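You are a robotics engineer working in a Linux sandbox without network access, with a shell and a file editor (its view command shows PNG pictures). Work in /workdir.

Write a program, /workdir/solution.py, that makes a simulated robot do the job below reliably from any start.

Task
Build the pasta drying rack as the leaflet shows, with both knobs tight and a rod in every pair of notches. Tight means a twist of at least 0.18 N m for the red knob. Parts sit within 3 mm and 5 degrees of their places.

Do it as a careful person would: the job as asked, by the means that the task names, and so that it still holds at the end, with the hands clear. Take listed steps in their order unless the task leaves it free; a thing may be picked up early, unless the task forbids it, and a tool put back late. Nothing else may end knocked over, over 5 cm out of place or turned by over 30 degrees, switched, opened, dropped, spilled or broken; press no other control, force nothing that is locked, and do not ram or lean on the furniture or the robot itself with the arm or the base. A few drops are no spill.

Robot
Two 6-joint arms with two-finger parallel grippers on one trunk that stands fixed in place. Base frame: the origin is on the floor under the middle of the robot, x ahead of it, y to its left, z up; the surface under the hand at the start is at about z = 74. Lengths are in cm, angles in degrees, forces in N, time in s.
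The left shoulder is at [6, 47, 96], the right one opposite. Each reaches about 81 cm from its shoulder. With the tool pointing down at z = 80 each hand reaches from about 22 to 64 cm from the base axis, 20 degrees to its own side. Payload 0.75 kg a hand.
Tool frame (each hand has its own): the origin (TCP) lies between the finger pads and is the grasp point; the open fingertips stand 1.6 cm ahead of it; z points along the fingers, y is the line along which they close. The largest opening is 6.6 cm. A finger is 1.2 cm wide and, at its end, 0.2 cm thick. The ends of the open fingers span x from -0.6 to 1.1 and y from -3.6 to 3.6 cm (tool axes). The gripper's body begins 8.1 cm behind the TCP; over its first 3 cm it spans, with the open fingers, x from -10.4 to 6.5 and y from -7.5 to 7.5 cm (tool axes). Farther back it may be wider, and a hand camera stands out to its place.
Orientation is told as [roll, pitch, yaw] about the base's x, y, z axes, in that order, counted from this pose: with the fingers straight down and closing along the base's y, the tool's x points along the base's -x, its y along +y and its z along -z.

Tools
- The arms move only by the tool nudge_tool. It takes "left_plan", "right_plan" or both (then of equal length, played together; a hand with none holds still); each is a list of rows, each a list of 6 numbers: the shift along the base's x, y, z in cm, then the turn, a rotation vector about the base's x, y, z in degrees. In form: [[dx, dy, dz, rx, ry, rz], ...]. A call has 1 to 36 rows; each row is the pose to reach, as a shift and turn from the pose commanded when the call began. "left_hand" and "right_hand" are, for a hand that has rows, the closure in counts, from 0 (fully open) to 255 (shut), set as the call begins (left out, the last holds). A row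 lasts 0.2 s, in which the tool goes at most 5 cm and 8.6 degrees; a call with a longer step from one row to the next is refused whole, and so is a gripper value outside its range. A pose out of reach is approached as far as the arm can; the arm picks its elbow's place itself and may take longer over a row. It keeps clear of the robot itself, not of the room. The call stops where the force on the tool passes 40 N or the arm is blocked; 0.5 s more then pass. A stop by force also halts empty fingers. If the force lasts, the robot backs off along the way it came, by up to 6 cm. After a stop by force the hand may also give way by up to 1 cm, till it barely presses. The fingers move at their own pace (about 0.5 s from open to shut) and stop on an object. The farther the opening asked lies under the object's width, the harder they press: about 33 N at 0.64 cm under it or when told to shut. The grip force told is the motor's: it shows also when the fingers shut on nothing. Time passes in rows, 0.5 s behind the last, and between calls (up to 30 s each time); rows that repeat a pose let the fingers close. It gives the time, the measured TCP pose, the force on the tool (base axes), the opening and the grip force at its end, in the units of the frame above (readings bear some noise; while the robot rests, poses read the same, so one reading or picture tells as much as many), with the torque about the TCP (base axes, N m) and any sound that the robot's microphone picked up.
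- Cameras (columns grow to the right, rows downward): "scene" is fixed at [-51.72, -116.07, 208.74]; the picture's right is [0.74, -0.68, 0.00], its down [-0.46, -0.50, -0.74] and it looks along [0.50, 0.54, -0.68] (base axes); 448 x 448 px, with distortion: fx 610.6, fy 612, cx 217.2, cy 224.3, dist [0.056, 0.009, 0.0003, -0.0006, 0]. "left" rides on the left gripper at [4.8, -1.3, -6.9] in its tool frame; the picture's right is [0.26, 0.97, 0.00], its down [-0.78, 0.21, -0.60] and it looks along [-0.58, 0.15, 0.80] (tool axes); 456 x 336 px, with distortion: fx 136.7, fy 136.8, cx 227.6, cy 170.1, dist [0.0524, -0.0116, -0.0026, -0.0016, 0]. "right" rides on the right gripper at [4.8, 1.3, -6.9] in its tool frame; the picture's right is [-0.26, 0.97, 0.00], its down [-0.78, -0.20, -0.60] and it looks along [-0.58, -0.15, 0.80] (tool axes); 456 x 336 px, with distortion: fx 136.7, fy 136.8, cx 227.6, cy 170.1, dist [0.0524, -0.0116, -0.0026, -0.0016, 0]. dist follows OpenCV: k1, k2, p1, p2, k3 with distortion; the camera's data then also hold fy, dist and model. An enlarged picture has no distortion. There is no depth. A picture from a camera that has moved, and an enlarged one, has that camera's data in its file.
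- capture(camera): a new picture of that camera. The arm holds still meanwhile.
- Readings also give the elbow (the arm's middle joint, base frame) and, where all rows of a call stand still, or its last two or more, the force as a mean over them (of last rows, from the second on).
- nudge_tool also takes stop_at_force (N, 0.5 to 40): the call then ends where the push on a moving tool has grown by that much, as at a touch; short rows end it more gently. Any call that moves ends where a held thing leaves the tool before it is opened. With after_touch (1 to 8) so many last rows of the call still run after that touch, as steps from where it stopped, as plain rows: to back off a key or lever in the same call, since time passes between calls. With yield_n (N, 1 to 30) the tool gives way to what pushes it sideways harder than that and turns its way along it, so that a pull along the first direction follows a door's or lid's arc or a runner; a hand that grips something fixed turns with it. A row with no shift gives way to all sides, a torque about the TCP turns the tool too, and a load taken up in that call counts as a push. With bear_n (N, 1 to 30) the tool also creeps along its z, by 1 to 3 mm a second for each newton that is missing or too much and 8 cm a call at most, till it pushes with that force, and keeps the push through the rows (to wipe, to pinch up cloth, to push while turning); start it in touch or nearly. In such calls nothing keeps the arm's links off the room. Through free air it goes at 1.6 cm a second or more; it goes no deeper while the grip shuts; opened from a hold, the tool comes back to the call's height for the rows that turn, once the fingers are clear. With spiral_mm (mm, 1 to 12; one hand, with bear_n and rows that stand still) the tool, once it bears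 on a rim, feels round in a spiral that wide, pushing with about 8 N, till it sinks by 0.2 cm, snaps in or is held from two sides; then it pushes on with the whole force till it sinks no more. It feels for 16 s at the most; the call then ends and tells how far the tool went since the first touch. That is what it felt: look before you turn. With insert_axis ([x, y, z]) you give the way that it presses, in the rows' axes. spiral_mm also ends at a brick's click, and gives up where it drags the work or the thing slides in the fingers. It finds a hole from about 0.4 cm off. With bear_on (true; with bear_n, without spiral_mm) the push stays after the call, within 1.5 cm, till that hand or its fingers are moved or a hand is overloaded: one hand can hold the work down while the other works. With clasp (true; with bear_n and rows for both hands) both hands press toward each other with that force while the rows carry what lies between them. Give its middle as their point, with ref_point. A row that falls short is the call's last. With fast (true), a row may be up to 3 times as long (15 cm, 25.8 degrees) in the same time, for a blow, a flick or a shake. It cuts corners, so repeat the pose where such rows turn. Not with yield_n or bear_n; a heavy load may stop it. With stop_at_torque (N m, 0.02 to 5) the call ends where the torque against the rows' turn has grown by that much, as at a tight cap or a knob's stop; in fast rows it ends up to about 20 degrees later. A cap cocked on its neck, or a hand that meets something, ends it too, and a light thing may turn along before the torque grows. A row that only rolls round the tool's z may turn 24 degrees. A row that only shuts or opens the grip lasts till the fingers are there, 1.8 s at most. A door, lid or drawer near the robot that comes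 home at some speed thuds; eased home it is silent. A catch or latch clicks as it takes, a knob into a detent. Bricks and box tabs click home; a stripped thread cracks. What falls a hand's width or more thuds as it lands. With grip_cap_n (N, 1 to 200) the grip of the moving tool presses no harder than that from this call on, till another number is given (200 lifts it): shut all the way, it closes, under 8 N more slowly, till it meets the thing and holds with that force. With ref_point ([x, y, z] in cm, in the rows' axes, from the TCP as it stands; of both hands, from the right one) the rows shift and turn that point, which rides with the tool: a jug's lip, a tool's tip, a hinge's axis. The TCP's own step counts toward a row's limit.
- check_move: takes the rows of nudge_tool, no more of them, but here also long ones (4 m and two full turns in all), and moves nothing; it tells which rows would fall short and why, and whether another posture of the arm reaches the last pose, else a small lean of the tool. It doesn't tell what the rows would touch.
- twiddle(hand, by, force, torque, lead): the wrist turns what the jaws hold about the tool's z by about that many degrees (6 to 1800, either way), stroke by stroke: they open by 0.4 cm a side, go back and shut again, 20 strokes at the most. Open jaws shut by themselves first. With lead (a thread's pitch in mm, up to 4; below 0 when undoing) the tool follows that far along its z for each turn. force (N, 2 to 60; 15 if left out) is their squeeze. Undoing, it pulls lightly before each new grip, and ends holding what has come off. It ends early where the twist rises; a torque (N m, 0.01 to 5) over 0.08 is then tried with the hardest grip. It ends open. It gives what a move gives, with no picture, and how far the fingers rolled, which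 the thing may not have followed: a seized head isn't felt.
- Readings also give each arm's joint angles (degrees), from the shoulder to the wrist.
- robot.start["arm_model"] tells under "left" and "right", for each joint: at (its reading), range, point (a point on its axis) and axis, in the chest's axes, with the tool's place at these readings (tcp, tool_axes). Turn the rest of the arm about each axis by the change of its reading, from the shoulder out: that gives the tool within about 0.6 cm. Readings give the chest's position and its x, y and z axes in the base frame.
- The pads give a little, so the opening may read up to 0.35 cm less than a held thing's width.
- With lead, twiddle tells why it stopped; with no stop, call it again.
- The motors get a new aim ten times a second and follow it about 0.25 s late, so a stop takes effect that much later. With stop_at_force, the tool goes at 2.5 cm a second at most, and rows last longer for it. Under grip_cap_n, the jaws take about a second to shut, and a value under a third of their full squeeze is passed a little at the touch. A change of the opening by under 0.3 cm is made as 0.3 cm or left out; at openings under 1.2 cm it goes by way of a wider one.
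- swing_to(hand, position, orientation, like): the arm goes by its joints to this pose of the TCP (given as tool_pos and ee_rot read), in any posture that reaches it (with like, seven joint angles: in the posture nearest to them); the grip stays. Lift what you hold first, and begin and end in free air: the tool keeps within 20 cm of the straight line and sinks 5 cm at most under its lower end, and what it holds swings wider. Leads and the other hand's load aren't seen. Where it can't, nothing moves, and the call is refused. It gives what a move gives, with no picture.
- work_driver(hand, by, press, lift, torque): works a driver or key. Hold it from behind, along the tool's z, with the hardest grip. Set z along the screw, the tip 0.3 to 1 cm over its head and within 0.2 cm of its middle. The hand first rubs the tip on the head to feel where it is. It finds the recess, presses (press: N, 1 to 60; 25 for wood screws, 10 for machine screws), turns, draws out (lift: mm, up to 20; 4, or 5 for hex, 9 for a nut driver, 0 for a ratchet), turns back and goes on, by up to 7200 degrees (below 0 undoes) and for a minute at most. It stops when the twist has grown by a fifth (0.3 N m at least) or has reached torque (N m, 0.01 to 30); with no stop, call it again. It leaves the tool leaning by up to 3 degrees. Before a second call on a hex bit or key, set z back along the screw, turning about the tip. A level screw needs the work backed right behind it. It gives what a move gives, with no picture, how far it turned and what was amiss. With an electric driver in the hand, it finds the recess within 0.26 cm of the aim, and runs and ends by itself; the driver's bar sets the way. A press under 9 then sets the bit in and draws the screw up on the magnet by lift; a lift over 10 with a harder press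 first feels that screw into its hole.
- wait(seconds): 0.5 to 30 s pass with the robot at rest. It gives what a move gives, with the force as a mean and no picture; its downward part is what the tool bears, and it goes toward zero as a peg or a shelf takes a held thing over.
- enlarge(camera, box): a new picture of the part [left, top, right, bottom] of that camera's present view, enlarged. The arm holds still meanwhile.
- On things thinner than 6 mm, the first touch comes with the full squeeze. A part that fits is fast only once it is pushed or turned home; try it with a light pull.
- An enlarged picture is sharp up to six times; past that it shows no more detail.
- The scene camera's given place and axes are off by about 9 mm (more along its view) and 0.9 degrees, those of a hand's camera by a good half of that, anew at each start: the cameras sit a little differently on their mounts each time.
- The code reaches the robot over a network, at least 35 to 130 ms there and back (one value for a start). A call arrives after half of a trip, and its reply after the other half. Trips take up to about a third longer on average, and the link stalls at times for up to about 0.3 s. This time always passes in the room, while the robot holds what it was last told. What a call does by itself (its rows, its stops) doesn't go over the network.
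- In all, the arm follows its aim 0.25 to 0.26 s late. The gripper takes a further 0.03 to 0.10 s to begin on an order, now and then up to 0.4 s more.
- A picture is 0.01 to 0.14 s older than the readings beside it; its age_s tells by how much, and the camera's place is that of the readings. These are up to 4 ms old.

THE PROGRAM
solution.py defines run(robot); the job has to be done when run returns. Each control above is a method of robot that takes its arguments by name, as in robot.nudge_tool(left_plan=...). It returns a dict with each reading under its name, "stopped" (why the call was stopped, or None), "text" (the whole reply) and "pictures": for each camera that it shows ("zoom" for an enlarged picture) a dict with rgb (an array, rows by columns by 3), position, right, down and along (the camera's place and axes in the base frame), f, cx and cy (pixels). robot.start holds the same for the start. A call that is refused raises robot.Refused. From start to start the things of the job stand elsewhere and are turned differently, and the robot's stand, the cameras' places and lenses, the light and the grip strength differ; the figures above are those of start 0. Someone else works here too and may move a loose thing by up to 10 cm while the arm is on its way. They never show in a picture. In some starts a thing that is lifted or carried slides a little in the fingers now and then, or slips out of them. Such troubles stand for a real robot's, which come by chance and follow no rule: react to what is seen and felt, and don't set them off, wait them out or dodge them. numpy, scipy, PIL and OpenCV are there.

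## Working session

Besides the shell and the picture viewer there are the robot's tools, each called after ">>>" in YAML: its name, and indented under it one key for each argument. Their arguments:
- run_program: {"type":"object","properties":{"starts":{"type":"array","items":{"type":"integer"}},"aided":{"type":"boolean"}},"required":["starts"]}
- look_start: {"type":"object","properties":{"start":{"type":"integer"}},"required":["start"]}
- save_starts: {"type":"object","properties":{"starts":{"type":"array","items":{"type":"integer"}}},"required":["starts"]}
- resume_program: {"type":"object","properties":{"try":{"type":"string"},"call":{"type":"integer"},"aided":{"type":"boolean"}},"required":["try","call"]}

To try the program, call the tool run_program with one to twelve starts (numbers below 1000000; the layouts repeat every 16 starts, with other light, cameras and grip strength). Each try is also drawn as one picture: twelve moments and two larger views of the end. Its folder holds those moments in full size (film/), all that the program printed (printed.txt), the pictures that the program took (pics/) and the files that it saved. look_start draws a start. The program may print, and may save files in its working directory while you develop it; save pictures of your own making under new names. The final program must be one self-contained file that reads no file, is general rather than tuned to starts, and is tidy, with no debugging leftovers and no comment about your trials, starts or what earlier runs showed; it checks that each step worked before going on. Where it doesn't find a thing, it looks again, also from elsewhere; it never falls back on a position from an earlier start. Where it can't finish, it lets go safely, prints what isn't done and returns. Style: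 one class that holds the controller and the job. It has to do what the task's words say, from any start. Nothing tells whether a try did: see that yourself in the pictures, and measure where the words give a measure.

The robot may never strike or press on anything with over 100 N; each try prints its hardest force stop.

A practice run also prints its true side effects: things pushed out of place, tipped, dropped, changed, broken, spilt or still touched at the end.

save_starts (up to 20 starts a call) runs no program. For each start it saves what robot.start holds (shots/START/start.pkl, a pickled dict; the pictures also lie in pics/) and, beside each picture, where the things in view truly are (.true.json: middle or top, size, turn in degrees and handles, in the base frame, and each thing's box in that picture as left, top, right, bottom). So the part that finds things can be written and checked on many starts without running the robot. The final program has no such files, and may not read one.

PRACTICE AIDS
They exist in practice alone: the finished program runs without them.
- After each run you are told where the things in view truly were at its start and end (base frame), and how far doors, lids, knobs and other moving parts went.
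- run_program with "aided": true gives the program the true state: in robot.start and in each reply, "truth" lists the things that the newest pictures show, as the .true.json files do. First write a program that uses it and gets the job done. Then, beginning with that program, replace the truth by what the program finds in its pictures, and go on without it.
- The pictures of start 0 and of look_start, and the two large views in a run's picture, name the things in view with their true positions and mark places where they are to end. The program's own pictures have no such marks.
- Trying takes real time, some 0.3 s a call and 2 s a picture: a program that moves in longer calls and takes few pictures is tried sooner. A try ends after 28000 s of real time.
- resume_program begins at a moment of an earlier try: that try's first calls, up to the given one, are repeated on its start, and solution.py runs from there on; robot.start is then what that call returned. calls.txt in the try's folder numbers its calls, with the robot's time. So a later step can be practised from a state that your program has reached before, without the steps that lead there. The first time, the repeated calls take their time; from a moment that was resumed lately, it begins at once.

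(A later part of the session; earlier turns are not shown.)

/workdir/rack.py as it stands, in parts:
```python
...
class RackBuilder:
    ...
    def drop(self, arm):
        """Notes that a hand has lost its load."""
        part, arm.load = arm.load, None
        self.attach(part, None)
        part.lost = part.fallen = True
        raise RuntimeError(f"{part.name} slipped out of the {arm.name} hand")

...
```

>>> run_program:
  starts: [59,61,69,70,71,72,73,74,75,76,77,78]

```text
start 59: the program ran to its end; ended at 954 s after 723 calls; force stops 0; side effects: none; picture: runs/055_start59/film.png
truly, at the start (base frame, cm): rack base middle [55.5, -1.0, 75.5], turned -82.0 degrees; flour tray middle [63.4, -43.0, 74.9], turned 66.0 degrees; square upright middle [52.4, -22.0, 75.3], turned -88.0 degrees; notched bearer middle [35.0, -1.4, 74.9], turned -90.0 degrees; square upright middle [53.6, -27.7, 75.3], turned -97.0 degrees; notched bearer middle [42.4, 0.3, 74.9], turned -88.0 degrees; drying rod middle [44.8, 40.9, 75.6], turned 1.0 degrees; drying rod middle [61.3, 50.1, 74.7], turned 0.0 degrees; drying rod middle [44.8, 34.5, 75.6], turned 1.0 degrees; drying rod middle [44.9, 31.3, 75.6], turned 1.0 degrees; drying rod middle [44.9, 28.1, 75.6], turned 1.0 degrees; drying rod middle [44.9, 24.9, 75.6], turned 1.0 degrees; drying rod middle [45.0, 21.7, 75.6], turned 1.0 degrees; drying rod middle [45.0, 18.5, 75.6], turned 1.0 degrees; red knob middle [35.1, -18.9, 75.1], turned -122.0 degrees; red knob middle [45.3, -34.2, 75.1], turned 37.0 degrees
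truly, at the end (base frame, cm): rack base middle [47.2, -31.9, 75.5], turned -94.0 degrees; flour tray middle [47.4, -32.0, 77.5], turned -94.0 degrees; square upright middle [47.9, -20.4, 85.4], turned -94.0 degrees; notched bearer middle [46.5, -43.4, 94.5], turned -5.0 degrees; square upright middle [46.5, -43.4, 85.4], turned -92.0 degrees; notched bearer middle [47.9, -20.4, 94.5], turned 176.0 degrees; drying rod middle [50.4, -32.1, 95.0], turned -94.0 degrees; drying rod middle [44.0, -31.8, 95.0], turned -94.0 degrees; drying rod middle [58.8, -32.6, 95.0], turned -94.0 degrees; drying rod middle [35.6, -31.0, 95.0], turned -94.0 degrees; drying rod middle [56.0, -32.6, 95.0], turned -94.0 degrees; drying rod middle [38.4, -31.3, 95.0], turned -94.0 degrees; drying rod middle [53.2, -32.4, 95.0], turned -94.0 degrees; drying rod middle [41.2, -31.6, 95.0], turned -94.0 degrees; red knob middle [47.9, -20.4, 96.5], turned -134.0 degrees; red knob middle [46.5, -43.4, 96.5], turned 30.0 degrees
The rack is built.

start 61: the program ran to its end; ended at 997 s after 709 calls; force stops 0; side effects: none; picture: runs/055_start61/film.png
truly, at the start (base frame, cm): rack base middle [49.5, 6.9, 75.5], turned -84.0 degrees; flour tray middle [50.8, -30.6, 74.9], turned -4.0 degrees; square upright middle [45.8, -14.1, 75.3], turned -86.0 degrees; notched bearer middle [29.1, 1.4, 74.9], turned -79.0 degrees; square upright middle [52.6, -19.8, 75.3], turned -85.0 degrees; notched bearer middle [38.2, 6.8, 74.9], turned -92.0 degrees; drying rod middle [44.0, 47.7, 75.6], turned 0.0 degrees; drying rod middle [44.0, 44.5, 75.6], turned 0.0 degrees; drying rod middle [47.2, 52.5, 74.7], turned -4.0 degrees; drying rod middle [44.0, 38.1, 75.6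], turned 0.0 degrees; drying rod middle [44.0, 34.9, 75.6], turned 0.0 degrees; drying rod middle [49.7, 60.6, 74.7], turned -7.0 degrees; drying rod middle [44.0, 28.5, 75.6], turned 0.0 degrees; drying rod middle [44.0, 25.3, 75.6], turned 0.0 degrees; red knob middle [35.2, -24.3, 75.1], turned -25.0 degrees; red knob middle [36.9, -35.6, 75.1], turned -135.0 degrees
truly, at the end (base frame, cm): rack base middle [49.6, -33.8, 75.5], turned -82.0 degrees; flour tray middle [49.8, -33.9, 77.5], turned 98.0 degrees; square upright middle [48.0, -22.4, 85.4], turned -81.0 degrees; notched bearer middle [48.0, -22.4, 94.5], turned 7.0 degrees; square upright middle [51.2, -45.2, 85.4], turned -80.0 degrees; notched bearer middle [51.2, -45.2, 94.5], turned -173.0 degrees; drying rod middle [40.9, -35.1, 95.0], turned 98.0 degrees; drying rod middle [55.6, -33.0, 95.0], turned 98.0 degrees; drying rod middle [58.3, -32.8, 95.0], turned -82.0 degrees; drying rod middle [38.2, -35.4, 95.0], turned -82.0 degrees; drying rod middle [61.1, -32.3, 95.0], turned -82.0 degrees; drying rod middle [46.4, -34.3, 95.0], turned -82.0 degrees; drying rod middle [52.8, -33.5, 95.0], turned -82.0 degrees; drying rod middle [43.7, -34.7, 95.0], turned -82.0 degrees; red knob middle [48.0, -22.4, 96.5], turned 109.0 degrees; red knob middle [51.2, -45.2, 96.5], turned 81.0 degrees
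The rack is built.

start 69: the program ran to its end; ended at 961 s after 704 calls; force stops 0; side effects: none; picture: runs/055_start69/film.png
truly, at the start (base frame, cm): rack base middle [47.8, -9.2, 75.5], turned -88.0 degrees; flour tray middle [46.2, -50.0, 74.9], turned -70.0 degrees; square upright middle [46.4, -30.6, 75.3], turned -93.0 degrees; notched bearer middle [24.0, -7.8, 74.9], turned -89.0 degrees; square upright middle [40.9, -35.8, 75.3], turned -90.0 degrees; notched bearer middle [30.7, -8.8, 74.9], turned -89.0 degrees; drying rod middle [37.2, 32.1, 75.6], turned -1.0 degrees; drying rod middle [45.6, 40.3, 74.7], turned -175.0 degrees; drying rod middle [37.1, 25.7, 75.6], turned -1.0 degrees; drying rod middle [37.1, 22.5, 75.6], turned -1.0 degrees; drying rod middle [37.0, 19.3, 75.6], turned -1.0 degrees; drying rod middle [36.9, 16.1, 75.6], turned -1.0 degrees; drying rod middle [36.9, 12.9, 75.6], turned -1.0 degrees; drying rod middle [36.8, 9.7, 75.6], turned -1.0 degrees; red knob middle [25.9, -36.5, 75.1], turned -164.0 degrees; red knob middle [24.2, -43.2, 75.1], turned -142.0 degrees
truly, at the end (base frame, cm): rack base middle [44.2, -20.1, 75.5], turned -75.0 degrees; flour tray middle [44.3, -20.2, 77.5], turned -75.0 degrees; square upright middle [41.1, -9.0, 85.4], turned -73.0 degrees; notched bearer middle [41.1, -9.0, 94.5], turned -165.0 degrees; square upright middle [47.2, -31.2, 85.4], turned -74.0 degrees; notched bearer middle [47.2, -31.2, 94.5], turned -165.0 degrees; drying rod middle [50.0, -18.7, 95.0], turned 105.0 degrees; drying rod middle [47.3, -19.3, 95.0], turned 106.0 degrees; drying rod middle [55.3, -17.1, 95.0], turned -75.0 degrees; drying rod middle [32.9, -23.1, 95.0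], turned -74.0 degrees; drying rod middle [52.7, -17.9, 95.0], turned -75.0 degrees; drying rod middle [35.6, -22.4, 95.0], turned -75.0 degrees; drying rod middle [38.4, -21.8, 95.0], turned 105.0 degrees; drying rod middle [41.1, -21.1, 95.0], turned 105.0 degrees; red knob middle [47.2, -31.2, 96.5], turned -126.0 degrees; red knob middle [41.1, -9.0, 96.5], turned -39.0 degrees
166 bearer 1 is not where it was
The rack is built.

start 70: the program ran to its end; ended at 954 s after 701 calls; force stops 0; side effects: none; picture: runs/055_start70/film.png
truly, at the start (base frame, cm): rack base middle [44.4, 4.7, 75.5], turned -77.0 degrees; flour tray middle [54.9, -38.9, 74.9], turned 107.0 degrees; square upright middle [38.0, -15.7, 75.3], turned -81.0 degrees; notched bearer middle [23.3, 7.3, 74.9], turned -97.0 degrees; square upright middle [34.9, -23.8, 75.3], turned -96.0 degrees; notched bearer middle [30.6, 3.6, 74.9], turned -95.0 degrees; drying rod middle [47.2, 49.1, 75.6], turned -14.0 degrees; drying rod middle [46.4, 46.0, 75.6], turned -14.0 degrees; drying rod middle [45.6, 42.9, 75.6], turned -14.0 degrees; drying rod middle [44.9, 39.8, 75.6], turned -14.0 degrees; drying rod middle [44.1, 36.7, 75.6], turned -14.0 degrees; drying rod middle [43.4, 33.6, 75.6], turned -14.0 degrees; drying rod middle [42.6, 30.5, 75.6], turned -14.0 degrees; drying rod middle [41.8, 27.4, 75.6], turned -14.0 degrees; red knob middle [23.4, -10.4, 75.1], turned 8.0 degrees; red knob middle [27.7, -32.5, 75.1], turned 135.0 degrees
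truly, at the end (base frame, cm): rack base middle [43.8, -21.8, 75.5], turned -76.0 degrees; flour tray middle [44.0, -21.9, 77.5], turned 104.0 degrees; square upright middle [41.0, -10.7, 85.4], turned -76.0 degrees; notched bearer middle [41.0, -10.7, 94.5], turned 14.0 degrees; square upright middle [46.5, -33.0, 85.4], turned -75.0 degrees; notched bearer middle [46.5, -33.0, 94.5], turned 13.0 degrees; drying rod middle [49.6, -20.5, 95.0], turned -76.0 degrees; drying rod middle [38.0, -23.2, 95.0], turned -76.0 degrees; drying rod middle [35.3, -23.9, 95.0], turned -76.0 degrees; drying rod middle [55.0, -19.1, 95.0], turned -76.0 degrees; drying rod middle [32.5, -24.6, 95.0], turned -76.0 degrees; drying rod middle [52.4, -19.8, 95.0], turned -76.0 degrees; drying rod middle [40.7, -22.7, 95.0], turned -76.0 degrees; drying rod middle [46.9, -21.1, 95.0], turned -76.0 degrees; red knob middle [46.5, -33.0, 96.5], turned -7.0 degrees; red knob middle [41.0, -10.7, 96.5], turned 22.0 degrees
The rack is built.

start 71: the program ran to its end; ended at 1105 s after 825 calls; force stops 0; side effects: none; picture: runs/055_start71/film.png
truly, at the start (base frame, cm): rack base middle [52.7, -20.5, 75.5], turned -99.0 degrees; flour tray middle [64.0, -67.7, 74.9], turned 13.0 degrees; square upright middle [52.6, -40.2, 75.3], turned -98.0 degrees; notched bearer middle [31.9, -11.8, 74.9], turned -94.0 degrees; square upright middle [45.8, -49.4, 75.3], turned -80.0 degrees; notched bearer middle [39.5, -18.9, 74.9], turned -90.0 degrees; drying rod middle [52.2, 34.7, 74.7], turned -8.0 degrees; drying rod middle [47.9, 19.3, 75.6], turned 8.0 degrees; drying rod middle [48.4, 16.1, 75.6], turned 8.0 degrees; drying rod middle [48.8, 12.9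, 75.6], turned 8.0 degrees; drying rod middle [49.2, 9.8, 75.6], turned 8.0 degrees; drying rod middle [49.6, 6.6, 75.6], turned 8.0 degrees; drying rod middle [50.1, 3.4, 75.6], turned 8.0 degrees; drying rod middle [50.5, 0.2, 75.6], turned 8.0 degrees; red knob middle [37.5, -57.5, 75.1], turned 11.0 degrees; red knob middle [35.2, -36.3, 75.1], turned 7.0 degrees
truly, at the end (base frame, cm): rack base middle [48.7, -27.8, 75.5], turned -85.0 degrees; flour tray middle [48.8, -27.9, 77.5], turned -85.0 degrees; square upright middle [49.7, -39.3, 85.4], turned -83.0 degrees; notched bearer middle [49.7, -39.3, 94.5], turned -175.0 degrees; square upright middle [47.6, -16.4, 85.4], turned -83.0 degrees; notched bearer middle [47.6, -16.4, 94.5], turned -175.0 degrees; drying rod middle [54.6, -27.4, 95.0], turned -85.0 degrees; drying rod middle [42.7, -28.3, 95.0], turned -85.0 degrees; drying rod middle [37.1, -28.8, 95.0], turned -85.0 degrees; drying rod middle [60.2, -26.7, 95.0], turned -85.0 degrees; drying rod middle [39.9, -28.4, 95.0], turned -85.0 degrees; drying rod middle [57.4, -27.0, 95.0], turned -85.0 degrees; drying rod middle [45.4, -28.1, 95.0], turned -85.0 degrees; drying rod middle [51.8, -27.5, 95.0], turned -85.0 degrees; red knob middle [47.6, -16.4, 96.5], turned 103.0 degrees; red knob middle [49.7, -39.3, 96.5], turned -22.0 degrees
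142 upright 1 slipped out of the right hand
569 rod 1 slipped out of the left hand
682 rod 2 slipped out of the left hand
The rack is built.

start 72: the program ran to its end; ended at 1029 s after 779 calls; force stops 0; side effects: none; picture: runs/055_start72/film.png
truly, at the start (base frame, cm): rack base middle [62.4, -9.8, 75.5], turned 85.0 degrees; flour tray middle [57.1, -53.3, 74.9], turned 93.0 degrees; square upright middle [55.0, -30.3, 75.3], turned -100.0 degrees; notched bearer middle [33.0, -22.5, 74.9], turned -84.0 degrees; square upright middle [54.7, -38.7, 75.3], turned -90.0 degrees; notched bearer middle [43.4, -8.7, 74.9], turned -97.0 degrees; drying rod middle [52.6, 31.6, 75.6], turned 3.0 degrees; drying rod middle [52.8, 28.4, 75.6], turned 3.0 degrees; drying rod middle [55.7, 42.4, 74.7], turned -9.0 degrees; drying rod middle [53.1, 22.0, 75.6], turned 3.0 degrees; drying rod middle [53.2, 18.8, 75.6], turned 3.0 degrees; drying rod middle [53.4, 15.6, 75.6], turned 3.0 degrees; drying rod middle [53.5, 12.4, 75.6], turned 3.0 degrees; drying rod middle [53.7, 9.2, 75.6], turned 3.0 degrees; red knob middle [39.8, -31.2, 75.1], turned -77.0 degrees; red knob middle [50.3, -6.4, 75.1], turned 122.0 degrees
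truly, at the end (base frame, cm): rack base middle [50.2, -46.0, 75.5], turned 86.0 degrees; flour tray middle [50.1, -45.9, 77.5], turned 86.0 degrees; square upright middle [49.5, -57.5, 85.4], turned -93.0 degrees; notched bearer middle [49.5, -57.5, 94.5], turned 176.0 degrees; square upright middle [51.0, -34.5, 85.4], turned -92.0 degrees; notched bearer middle [51.0, -34.5, 94.5], turned 176.0 degrees; drying rod middle [41.4, -45.3, 95.0], turned -94.0 degrees; drying rod middle [56.3, -46.4, 95.0], turned -94.0 degrees; drying rod middle [53.4, -46.1, 95.0], turned -94.0 degrees; drying rod middle [61.8, -46.9, 95.0], turned -94.0 degrees; drying rod middle [59.1, -46.6, 95.0], turned -94.0 degrees; drying rod middle [38.7, -45.1, 95.0], turned -94.0 degrees; drying rod middle [44.3, -45.5, 95.0], turned -94.0 degrees; drying rod middle [47.1, -45.7, 95.0], turned -94.0 degrees; red knob middle [49.5, -57.5, 96.5], turned -146.0 degrees; red knob middle [51.0, -34.5, 96.5], turned 15.0 degrees
26 tray 1 is not where it was
59 tray 1 slipped out of the right hand
The rack is built.

start 73: the program ran to its end; ended at 1092 s after 783 calls; force stops 0; side effects: none; picture: runs/055_start73/film.png
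truly, at the start (base frame, cm): rack base middle [41.0, -2.1, 75.5], turned -92.0 degrees; flour tray middle [66.5, -40.6, 74.9], turned -130.0 degrees; square upright middle [43.3, -21.8, 75.3], turned -89.0 degrees; notched bearer middle [24.3, 1.7, 74.9], turned -97.0 degrees; square upright middle [38.2, -28.6, 75.3], turned -84.0 degrees; notched bearer middle [30.8, -1.0, 74.9], turned -90.0 degrees; drying rod middle [37.7, 42.7, 75.6], turned -6.0 degrees; drying rod middle [34.8, 49.3, 74.7], turned 175.0 degrees; drying rod middle [37.0, 36.3, 75.6], turned -6.0 degrees; drying rod middle [36.7, 33.2, 75.6], turned -6.0 degrees; drying rod middle [36.3, 30.0, 75.6], turned -6.0 degrees; drying rod middle [36.0, 26.8, 75.6], turned -6.0 degrees; drying rod middle [35.7, 23.6, 75.6], turned -6.0 degrees; drying rod middle [35.3, 20.4, 75.6], turned -6.0 degrees; red knob middle [24.2, -37.8, 75.1], turned 158.0 degrees; red knob middle [45.2, -48.0, 75.1], turned -121.0 degrees
truly, at the end (base frame, cm): rack base middle [43.7, -19.4, 75.5], turned -77.0 degrees; flour tray middle [43.9, -19.5, 77.5], turned -77.0 degrees; square upright middle [41.1, -8.2, 85.4], turned -76.0 degrees; notched bearer middle [46.3, -30.6, 94.5], turned -167.0 degrees; square upright middle [46.3, -30.6, 85.4], turned -75.0 degrees; notched bearer middle [41.1, -8.2, 94.5], turned -167.0 degrees; drying rod middle [49.5, -18.0, 95.0], turned 103.0 degrees; drying rod middle [46.9, -18.8, 95.0], turned 103.0 degrees; drying rod middle [52.3, -17.5, 95.0], turned 103.0 degrees; drying rod middle [55.1, -16.9, 95.0], turned -77.0 degrees; drying rod middle [35.2, -21.5, 95.0], turned -77.0 degrees; drying rod middle [32.5, -22.1, 95.0], turned 103.0 degrees; drying rod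 middle [40.6, -20.1, 95.0], turned 103.0 degrees; drying rod middle [37.8, -20.8, 95.0], turned 103.0 degrees; red knob middle [46.3, -30.6, 96.5], turned -162.0 degrees; red knob middle [41.1, -8.2, 96.5], turned -149.0 degrees
27 upright 1 is not where it was
137 tray 1 seems not to sit
173 tray 1 slipped out of the right hand
The rack is built.

start 74: the program ran to its end; ended at 959 s after 696 calls; force stops 0; side effects: none; picture: runs/055_start74/film.png
truly, at the start (base frame, cm): rack base middle [47.6, -15.1, 75.5], turned 94.0 degrees; flour tray middle [40.2, -58.0, 74.9], turned -96.0 degrees; square upright middle [53.7, -35.9, 75.3], turned -91.0 degrees; notched bearer middle [27.0, -19.7, 74.9], turned -103.0 degrees; square upright middle [47.7, -42.0, 75.3], turned -91.0 degrees; notched bearer middle [34.7, -12.3, 74.9], turned -89.0 degrees; drying rod middle [42.4, 30.5, 75.6], turned 1.0 degrees; drying rod middle [42.4, 27.3, 75.6], turned 1.0 degrees; drying rod middle [42.5, 24.1, 75.6], turned 1.0 degrees; drying rod middle [42.5, 20.9, 75.6], turned 1.0 degrees; drying rod middle [42.6, 17.7, 75.6], turned 1.0 degrees; drying rod middle [42.6, 14.5, 75.6], turned 1.0 degrees; drying rod middle [42.7, 11.3, 75.6], turned 1.0 degrees; drying rod middle [42.7, 8.1, 75.6], turned 1.0 degrees; red knob middle [36.6, -30.0, 75.1], turned -101.0 degrees; red knob middle [28.6, -48.2, 75.1], turned 102.0 degrees
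truly, at the end (base frame, cm): rack base middle [48.0, -28.9, 75.5], turned 96.0 degrees; flour tray middle [48.2, -29.0, 77.5], turned -84.0 degrees; square upright middle [46.8, -17.4, 85.4], turned -82.0 degrees; notched bearer middle [46.8, -17.4, 94.5], turned 6.0 degrees; square upright middle [49.2, -40.3, 85.4], turned -82.0 degrees; notched bearer middle [49.2, -40.3, 94.5], turned 6.0 degrees; drying rod middle [44.8, -29.2, 95.0], turned -84.0 degrees; drying rod middle [51.2, -28.6, 95.0], turned -84.0 degrees; drying rod middle [36.5, -30.0, 95.0], turned -84.0 degrees; drying rod middle [59.5, -27.7, 95.0], turned -84.0 degrees; drying rod middle [56.7, -27.8, 95.0], turned -84.0 degrees; drying rod middle [39.2, -29.7, 95.0], turned -84.0 degrees; drying rod middle [53.9, -28.2, 95.0], turned -84.0 degrees; drying rod middle [42.1, -29.6, 95.0], turned 96.0 degrees; red knob middle [49.2, -40.3, 96.5], turned 110.0 degrees; red knob middle [46.8, -17.4, 96.5], turned -164.0 degrees
631 rod 6 slipped out of the left hand
The rack is built.

start 75: the program ran to its end; ended at 708 s after 506 calls; force stops 0; side effects: none; picture: runs/055_start75/film.png
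truly, at the start (base frame, cm): rack base middle [55.5, -1.0, 75.5], turned -82.0 degrees; flour tray middle [63.4, -43.0, 74.9], turned 66.0 degrees; square upright middle [52.4, -22.0, 75.3], turned -88.0 degrees; notched bearer middle [35.0, -1.4, 74.9], turned -90.0 degrees; square upright middle [53.6, -27.7, 75.3], turned -97.0 degrees; notched bearer middle [42.4, 0.3, 74.9], turned -88.0 degrees; drying rod middle [44.8, 40.9, 75.6], turned 1.0 degrees; drying rod middle [61.3, 50.1, 74.7], turned 0.0 degrees; drying rod middle [44.8, 34.5, 75.6], turned 1.0 degrees; drying rod middle [44.9, 31.3, 75.6], turned 1.0 degrees; drying rod middle [44.9, 28.1, 75.6], turned 1.0 degrees; drying rod middle [44.9, 24.9, 75.6], turned 1.0 degrees; drying rod middle [45.0, 21.7, 75.6], turned 1.0 degrees; drying rod middle [45.0, 18.5, 75.6], turned 1.0 degrees; red knob middle [35.1, -18.9, 75.1], turned -122.0 degrees; red knob middle [45.3, -34.2, 75.1], turned 37.0 degrees
truly, at the end (base frame, cm): rack base middle [47.4, -31.8, 75.5], turned -93.0 degrees; flour tray middle [47.3, -31.9, 77.5], turned -93.0 degrees; square upright middle [47.9, -20.3, 85.4], turned -93.0 degrees; notched bearer middle [50.8, -64.1, 76.2], turned 0.0 degrees; square upright middle [46.8, -43.3, 85.4], turned -93.0 degrees; notched bearer middle [66.2, -56.7, 74.9], turned -135.0 degrees; drying rod middle [44.8, 40.9, 75.6], turned 1.0 degrees; drying rod middle [61.3, 50.1, 74.7], turned 0.0 degrees; drying rod middle [44.8, 34.5, 75.6], turned 1.0 degrees; drying rod middle [44.9, 31.3, 75.6], turned 1.0 degrees; drying rod middle [44.9, 28.1, 75.6], turned 1.0 degrees; drying rod middle [44.9, 24.9, 75.6], turned 1.0 degrees; drying rod middle [45.0, 21.7, 75.6], turned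 1.0 degrees; drying rod middle [45.0, 18.5, 75.6], turned 1.0 degrees; red knob middle [45.1, -50.5, 75.1], turned 118.0 degrees; red knob middle [33.1, -31.1, 75.1], turned -83.0 degrees
219 bearer 1 has slid in the fingers
263 bearer 1 has slid in the fingers
310 upright 1 is not where it was
357 upright 1 is not where it was
Not done: bearer, bearer, knob, knob, rod, rod, rod, rod, rod, rod, rod, rod

start 76: the program ran to its end; ended at 857 s after 651 calls; force stops 0; side effects: none; picture: runs/055_start76/film.png
truly, at the start (base frame, cm): rack base middle [42.8, 6.9, 75.5], turned 101.0 degrees; flour tray middle [55.9, -34.8, 74.9], turned -27.0 degrees; square upright middle [42.9, -14.5, 75.3], turned -80.0 degrees; notched bearer middle [23.3, 6.5, 74.9], turned -86.0 degrees; square upright middle [43.0, -21.0, 75.3], turned -89.0 degrees; notched bearer middle [29.1, 6.2, 74.9], turned -94.0 degrees; drying rod middle [48.5, 48.8, 75.6], turned 4.0 degrees; drying rod middle [48.8, 45.6, 75.6], turned 4.0 degrees; drying rod middle [47.7, 57.0, 74.7], turned -175.0 degrees; drying rod middle [49.2, 39.2, 75.6], turned 4.0 degrees; drying rod middle [49.5, 36.1, 75.6], turned 4.0 degrees; drying rod middle [49.7, 32.9, 75.6], turned 4.0 degrees; drying rod middle [49.9, 29.7, 75.6], turned 4.0 degrees; drying rod middle [50.1, 26.5, 75.6], turned 4.0 degrees; red knob middle [24.9, -23.3, 75.1], turned 26.0 degrees; red knob middle [26.1, -12.3, 75.1], turned 76.0 degrees
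truly, at the end (base frame, cm): rack base middle [40.0, -23.7, 75.5], turned 68.0 degrees; flour tray middle [40.1, -23.9, 77.5], turned 68.0 degrees; square upright middle [44.2, -13.1, 85.4], turned -111.0 degrees; notched bearer middle [44.2, -13.1, 94.5], turned 158.0 degrees; square upright middle [35.8, -34.4, 85.4], turned -20.0 degrees; notched bearer middle [35.8, -34.4, 94.5], turned -22.0 degrees; drying rod middle [31.9, -20.3, 95.0], turned -112.0 degrees; drying rod middle [45.5, -26.0, 95.0], turned -112.0 degrees; drying rod middle [37.0, -22.6, 95.0], turned 69.0 degrees; drying rod middle [50.8, -28.1, 95.0], turned -112.0 degrees; drying rod middle [29.3, -19.3, 95.0], turned -112.0 degrees; drying rod middle [48.2, -27.0, 95.0], turned -112.0 degrees; drying rod middle [34.5, -21.5, 95.0], turned -112.0 degrees; drying rod middle [43.0, -24.9, 95.0], turned -112.0 degrees; red knob middle [44.2, -13.1, 96.5], turned -124.0 degrees; red knob middle [35.8, -34.4, 96.5], turned 78.0 degrees
The rack is built.

start 77: the program ran to its end; ended at 964 s after 726 calls; force stops 0; side effects: none; picture: runs/055_start77/film.png
truly, at the start (base frame, cm): rack base middle [49.5, 6.9, 75.5], turned -84.0 degrees; flour tray middle [50.8, -30.6, 74.9], turned -4.0 degrees; square upright middle [45.8, -14.1, 75.3], turned -86.0 degrees; notched bearer middle [29.1, 1.4, 74.9], turned -79.0 degrees; square upright middle [52.6, -19.8, 75.3], turned -85.0 degrees; notched bearer middle [38.2, 6.8, 74.9], turned -92.0 degrees; drying rod middle [44.0, 47.7, 75.6], turned 0.0 degrees; drying rod middle [44.0, 44.5, 75.6], turned 0.0 degrees; drying rod middle [47.2, 52.5, 74.7], turned -4.0 degrees; drying rod middle [44.0, 38.1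, 75.6], turned 0.0 degrees; drying rod middle [44.0, 34.9, 75.6], turned 0.0 degrees; drying rod middle [49.7, 60.6, 74.7], turned -7.0 degrees; drying rod middle [44.0, 28.5, 75.6], turned 0.0 degrees; drying rod middle [44.0, 25.3, 75.6], turned 0.0 degrees; red knob middle [35.2, -24.3, 75.1], turned -25.0 degrees; red knob middle [36.9, -35.6, 75.1], turned -135.0 degrees
truly, at the end (base frame, cm): rack base middle [49.7, -33.7, 75.5], turned -82.0 degrees; flour tray middle [49.8, -33.8, 77.5], turned 98.0 degrees; square upright middle [48.1, -22.3, 85.4], turned -81.0 degrees; notched bearer middle [48.1, -22.3, 94.5], turned 7.0 degrees; square upright middle [51.3, -45.1, 85.4], turned -81.0 degrees; notched bearer middle [51.3, -45.1, 94.5], turned -173.0 degrees; drying rod middle [55.6, -33.0, 95.0], turned 98.0 degrees; drying rod middle [43.7, -34.6, 95.0], turned 98.0 degrees; drying rod middle [58.4, -32.5, 95.0], turned -82.0 degrees; drying rod middle [38.2, -35.3, 95.0], turned -82.0 degrees; drying rod middle [61.1, -32.1, 95.0], turned -82.0 degrees; drying rod middle [41.0, -35.0, 95.0], turned -82.0 degrees; drying rod middle [46.5, -34.2, 95.0], turned -82.0 degrees; drying rod middle [52.8, -33.4, 95.0], turned -82.0 degrees; red knob middle [48.1, -22.3, 96.5], turned 99.0 degrees; red knob middle [51.3, -45.1, 96.5], turned 80.0 degrees
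The rack is built.

start 78: the program ran to its end; ended at 929 s after 648 calls; force stops 0; side effects: none; picture: runs/055_start78/film.png
truly, at the start (base frame, cm): rack base middle [48.9, -10.7, 75.5], turned 88.0 degrees; flour tray middle [53.5, -49.7, 74.9], turned -151.0 degrees; square upright middle [55.3, -30.8, 75.3], turned -91.0 degrees; notched bearer middle [27.6, -6.7, 74.9], turned -89.0 degrees; square upright middle [51.1, -37.8, 75.3], turned -92.0 degrees; notched bearer middle [37.0, -16.8, 74.9], turned -86.0 degrees; drying rod middle [41.6, 38.4, 74.7], turned 4.0 degrees; drying rod middle [45.4, 28.6, 75.6], turned 6.0 degrees; drying rod middle [45.7, 25.5, 75.6], turned 6.0 degrees; drying rod middle [46.0, 22.3, 75.6], turned 6.0 degrees; drying rod middle [46.4, 19.1, 75.6], turned 6.0 degrees; drying rod middle [46.7, 15.9, 75.6], turned 6.0 degrees; drying rod middle [47.0, 12.7, 75.6], turned 6.0 degrees; drying rod middle [47.4, 9.5, 75.6], turned 6.0 degrees; red knob middle [30.3, -30.5, 75.1], turned -136.0 degrees; red knob middle [34.2, -38.4, 75.1], turned 115.0 degrees
truly, at the end (base frame, cm): rack base middle [45.5, -17.2, 75.5], turned 124.0 degrees; flour tray middle [45.3, -17.1, 77.5], turned 124.0 degrees; square upright middle [51.9, -26.7, 85.4], turned -55.0 degrees; notched bearer middle [51.9, -26.7, 94.5], turned 34.0 degrees; square upright middle [39.0, -7.7, 85.4], turned -54.0 degrees; notched bearer middle [39.0, -7.7, 94.5], turned -146.0 degrees; drying rod middle [48.1, -15.4, 95.0], turned -56.0 degrees; drying rod middle [40.5, -20.5, 95.0], turned 124.0 degrees; drying rod middle [35.8, -23.5, 95.0], turned -56.0 degrees; drying rod middle [55.0, -10.7, 95.0], turned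 -56.0 degrees; drying rod middle [38.1, -22.0, 95.0], turned -56.0 degrees; drying rod middle [52.8, -12.3, 95.0], turned -56.0 degrees; drying rod middle [42.8, -18.9, 95.0], turned -56.0 degrees; drying rod middle [50.4, -13.8, 95.0], turned -56.0 degrees; red knob middle [51.9, -26.7, 96.5], turned -96.0 degrees; rod cradle middle [46.0, 21.3, 75.0], turned -85.0 degrees
The rack is built.
```

```bash
cd /workdir/runs/055_start75; grep -nE "FILL|GRASP|LAY|SETBACK|gripped|LOWERED|INSPECT| seat " log.txt | sed -n '14,80p' | sed 's/RuntimeError//' | cut -c1-135
```

```text
204:[91 121s]  gripped 1.44
230:[116 143s] GRASP right knob 1 4
239:[122 151s]  gripped 2.9
242:[124 153s] LAY right knob 1 [ 46.  -50.5  74. ]
250:[131 162s] FILL tray
251:[131 162s] GRASP right tray 1 4
260:[137 171s]  gripped 0.23
288:[152 193s] FILLED tray 1 0.19 [ 0.14 -0.12 -0.03 -0.11  0.27  0.02]
290:[152 193s] FILL upright
291:[152 193s] GRASP right upright 1 4
300:[158 200s]  gripped 2.52
321:[176 219s] LOWERED upright True [ 0.23 -0.04  0.02  0.05 -0.17 -0.3 ] radial [0.24 0.01]
327:[179 222s] FILLED upright 1 0.06 [ 0.01 -0.    0.04  0.14  0.33  0.19]
329:[179 222s] FILL upright
330:[179 222s] GRASP right upright 2 0
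339:[187 237s]  gripped 2.52
357:[201 252s] LOWERED upright True [ 0.37  0.02  0.01  0.15 -0.17 -0.5 ] radial [0.36 0.1 ]
363:[204 255s] FILLED upright 2 0.07 [ 0.04  0.03  0.03  0.22  0.3  -0.39]
365:[204 255s] FILL bearer
366:[204 255s] GRASP right bearer 1 4
375:[212 267s]  gripped 2.53
408:[219 277s] SETBACK ('bearer 1 has slid in the fingers') ['assemble', 'fill', 'fit_part', '<genexpr>', 'insert', 'lower_into', 'line
426:[240 306s] INSPECT
438:[245 316s]  seat tray 1 0.21 own [ 0.15 -0.13 -0.02] base [ 0.13  0.16 -0.02 -0.08  0.14  0.03]
439:[245 316s]  seat upright 1 0.05 own [ 0.02 -0.01  0.01] base [ 0.01  0.02  0.01 -0.29 -0.04 -0.24]
440:[245 316s]  seat upright 2 0.07 own [0.04 0.03 0.03] base [-0.03  0.04  0.03 -0.2   0.19  0.65]
441:[245 316s] INSPECTED 3 lost []
472:[245 316s] FILL bearer
473:[245 316s] LAY right bearer 1 [ 34.  -11.5  74. ]
480:[252 329s] GRASP right bearer 1 4
489:[258 341s]  gripped 2.53
517:[263 348s] SETBACK ('bearer 1 has slid in the fingers') ['assemble', 'fill', 'fit_part', '<genexpr>', 'insert', 'look_at_seat']
535:[284 377s] INSPECT
548:[289 386s]  seat tray 1 0.22 own [ 0.15 -0.14 -0.03] base [ 0.13  0.16 -0.03 -0.1   0.16  0.08]
549:[289 386s]  seat upright 1 0.06 own [ 0.03 -0.   -0.02] base [ 0.    0.03 -0.02 -0.29 -0.03 -0.63]
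550:[289 386s]  seat upright 2 0.06 own [0.03 0.03 0.03] base [-0.03  0.03  0.03 -0.18  0.19  0.77]
551:[289 386s] INSPECTED 3 lost []
581:[289 386s] LAY right bearer 1 [ 44.5 -58.   74. ]
588:[296 401s] FILL bearer
589:[296 401s] GRASP right bearer 1 1
598:[302 409s]  gripped 2.53
640:[310 423s] SETBACK ('upright 1 is not where it was') ['assemble', 'fill', 'fit_part', '<genexpr>', 'insert', 'lower_into', 'line_up
658:[331 447s] INSPECT
670:[336 457s]  seat tray 1 0.16 own [ 0.05 -0.14 -0.02] base [ 0.13  0.06 -0.02 -0.24  0.24 -0.01]
671:[336 457s]  seat upright 1 0.07 own [ 0.04 -0.01 -0.03] base [ 0.01  0.04 -0.03 -0.35 -0.   -0.87]
672:[336 457s]  seat upright 2 0.06 own [0.03 0.03 0.03] base [-0.03  0.03  0.03 -0.24  0.15  1.14]
673:[336 457s] INSPECTED 3 lost ['bearer 2']
708:[336 457s] LAY right bearer 1 [ 46. -64.  74.]
715:[343 469s] FILL bearer
716:[343 469s] GRASP right bearer 1 4
726:[350 482s]  gripped 2.53
741:[357 493s] SETBACK ('upright 1 is not where it was') ['assemble', 'fill', 'fit_part', '<genexpr>', 'insert', 'lower_into', 'line_up
759:[378 517s] INSPECT
771:[383 527s]  seat tray 1 0.15 own [ 0.01 -0.14 -0.02] base [ 0.14  0.02 -0.02 -0.33  0.26  0.01]
772:[383 527s]  seat upright 1 0.08 own [ 0.04 -0.01 -0.04] base [ 0.01  0.04 -0.04 -0.25  0.06 -0.87]
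773:[383 527s]  seat upright 2 0.06 own [0.03 0.02 0.03] base [-0.02  0.03  0.03 -0.17  0.09  1.33]
774:[383 527s] INSPECTED 3 lost []
806:[383 527s] LAY right bearer 1 [ 46. -64.  74.]
813:[390 539s] FILL bearer
814:[390 539s] GRASP right bearer 1 1
823:[396 546s]  gripped 2.52
827:[398 547s] SETBACK ('bearer 1 does not show in the right hand') ['assemble', 'fill', 'fetch', 'pick', 'in_hand']
845:[419 576s] INSPECT
857:[424 586s]  seat tray 1 0.15 own [ 0.   -0.13 -0.02] base [ 0.13  0.01 -0.02 -0.31  0.25 -0.01]
858:[424 586s]  seat upright 1 0.08 own [ 0.03 -0.01 -0.05] base [ 0.01  0.03 -0.05 -0.29 -0.05 -1.07]
859:[424 586s]  seat upright 2 0.05 own [0.03 0.01 0.02] base [-0.01  0.03  0.02 -0.14  0.11  1.52]
860:[424 586s] INSPECTED 3 lost ['bearer 2']
```

```bash
cd /workdir; ls; ls runs | tail -30; ls runs/055_start75 | head -50; wc -l runs/055_start75/printed.txt
```

```text
__pycache__
dev
pics
rack.py
runs
shots
solution.py
src
start0
tab.py
051_start53
052_start36
053_start59
053_start60
053_start61
053_start62
053_start63
053_start64
053_start65
053_start66
053_start67
053_start68
053_start69
053_start70
054_start50
054_start57
054_start60
054_start61
055_start59
055_start61
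055_start69
055_start70
055_start71
055_start72
055_start73
055_start74
055_start75
055_start76
055_start77
055_start78
calls.txt
f00.pkl
f01.pkl
f02.pkl
f03.pkl
film
film.png
log.txt
pics
printed.txt
set219.pkl
set263.pkl
set310.pkl
set357.pkl
set398.pkl
set440.pkl
set477.pkl
set505.pkl
solution.py
stock.pkl
stock245.pkl
stock289.pkl
stock336.pkl
stock383.pkl
stock424.pkl
stock466.pkl
stock503.pkl
v001.jpg
v002.jpg
v003.jpg
v004.jpg
v005.jpg
v006.jpg
v007.jpg
v008.jpg
v009.jpg
v010.jpg
v011.jpg
v012.jpg
v013.jpg
v014.jpg
v015.jpg
v016.jpg
v017.jpg
v018.jpg
v019.jpg
v020.jpg
v021.jpg
v022.jpg
v023.jpg
5 runs/055_start75/printed.txt
```

```bash
cd /workdir; cat dev/lg.sh; cat dev/wrap.py; wc -l src/*.py rack.py
```

```text
#!/bin/bash
# lg.sh run_start [from-regex] [to-regex]: compact log
sed -n "/${2:-DUMP}/,/${3:-ZZZZ}/p" /workdir/runs/$1/log.txt | grep -v 'out of sight' | sed 's/  */ /g; s/ q \[[^]]*\]//; s/\[ /[/g; s/ \]/]/g' | cut -c1-${W:-150}
import sys; sys.path.insert(0,'/workdir/dev')
from dbg import *
def run(robot):
    b=Dbg(robot)
    try: b.build()
    except Exception: b.log(traceback.format_exc()); print('EXC')
    b.flush()
   166 src/a_head.py
    30 src/b_init.py
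    69 src/b_models.py
   185 src/c_vision.py
    38 src/d_kin.py
   139 src/e_state.py
   161 src/f_motion.py
   192 src/g_plan.py
   202 src/h_survey.py
   346 src/i_grasp.py
   158 src/j_site.py
   326 src/k_job.py
  2017 rack.py
  4029 total
```

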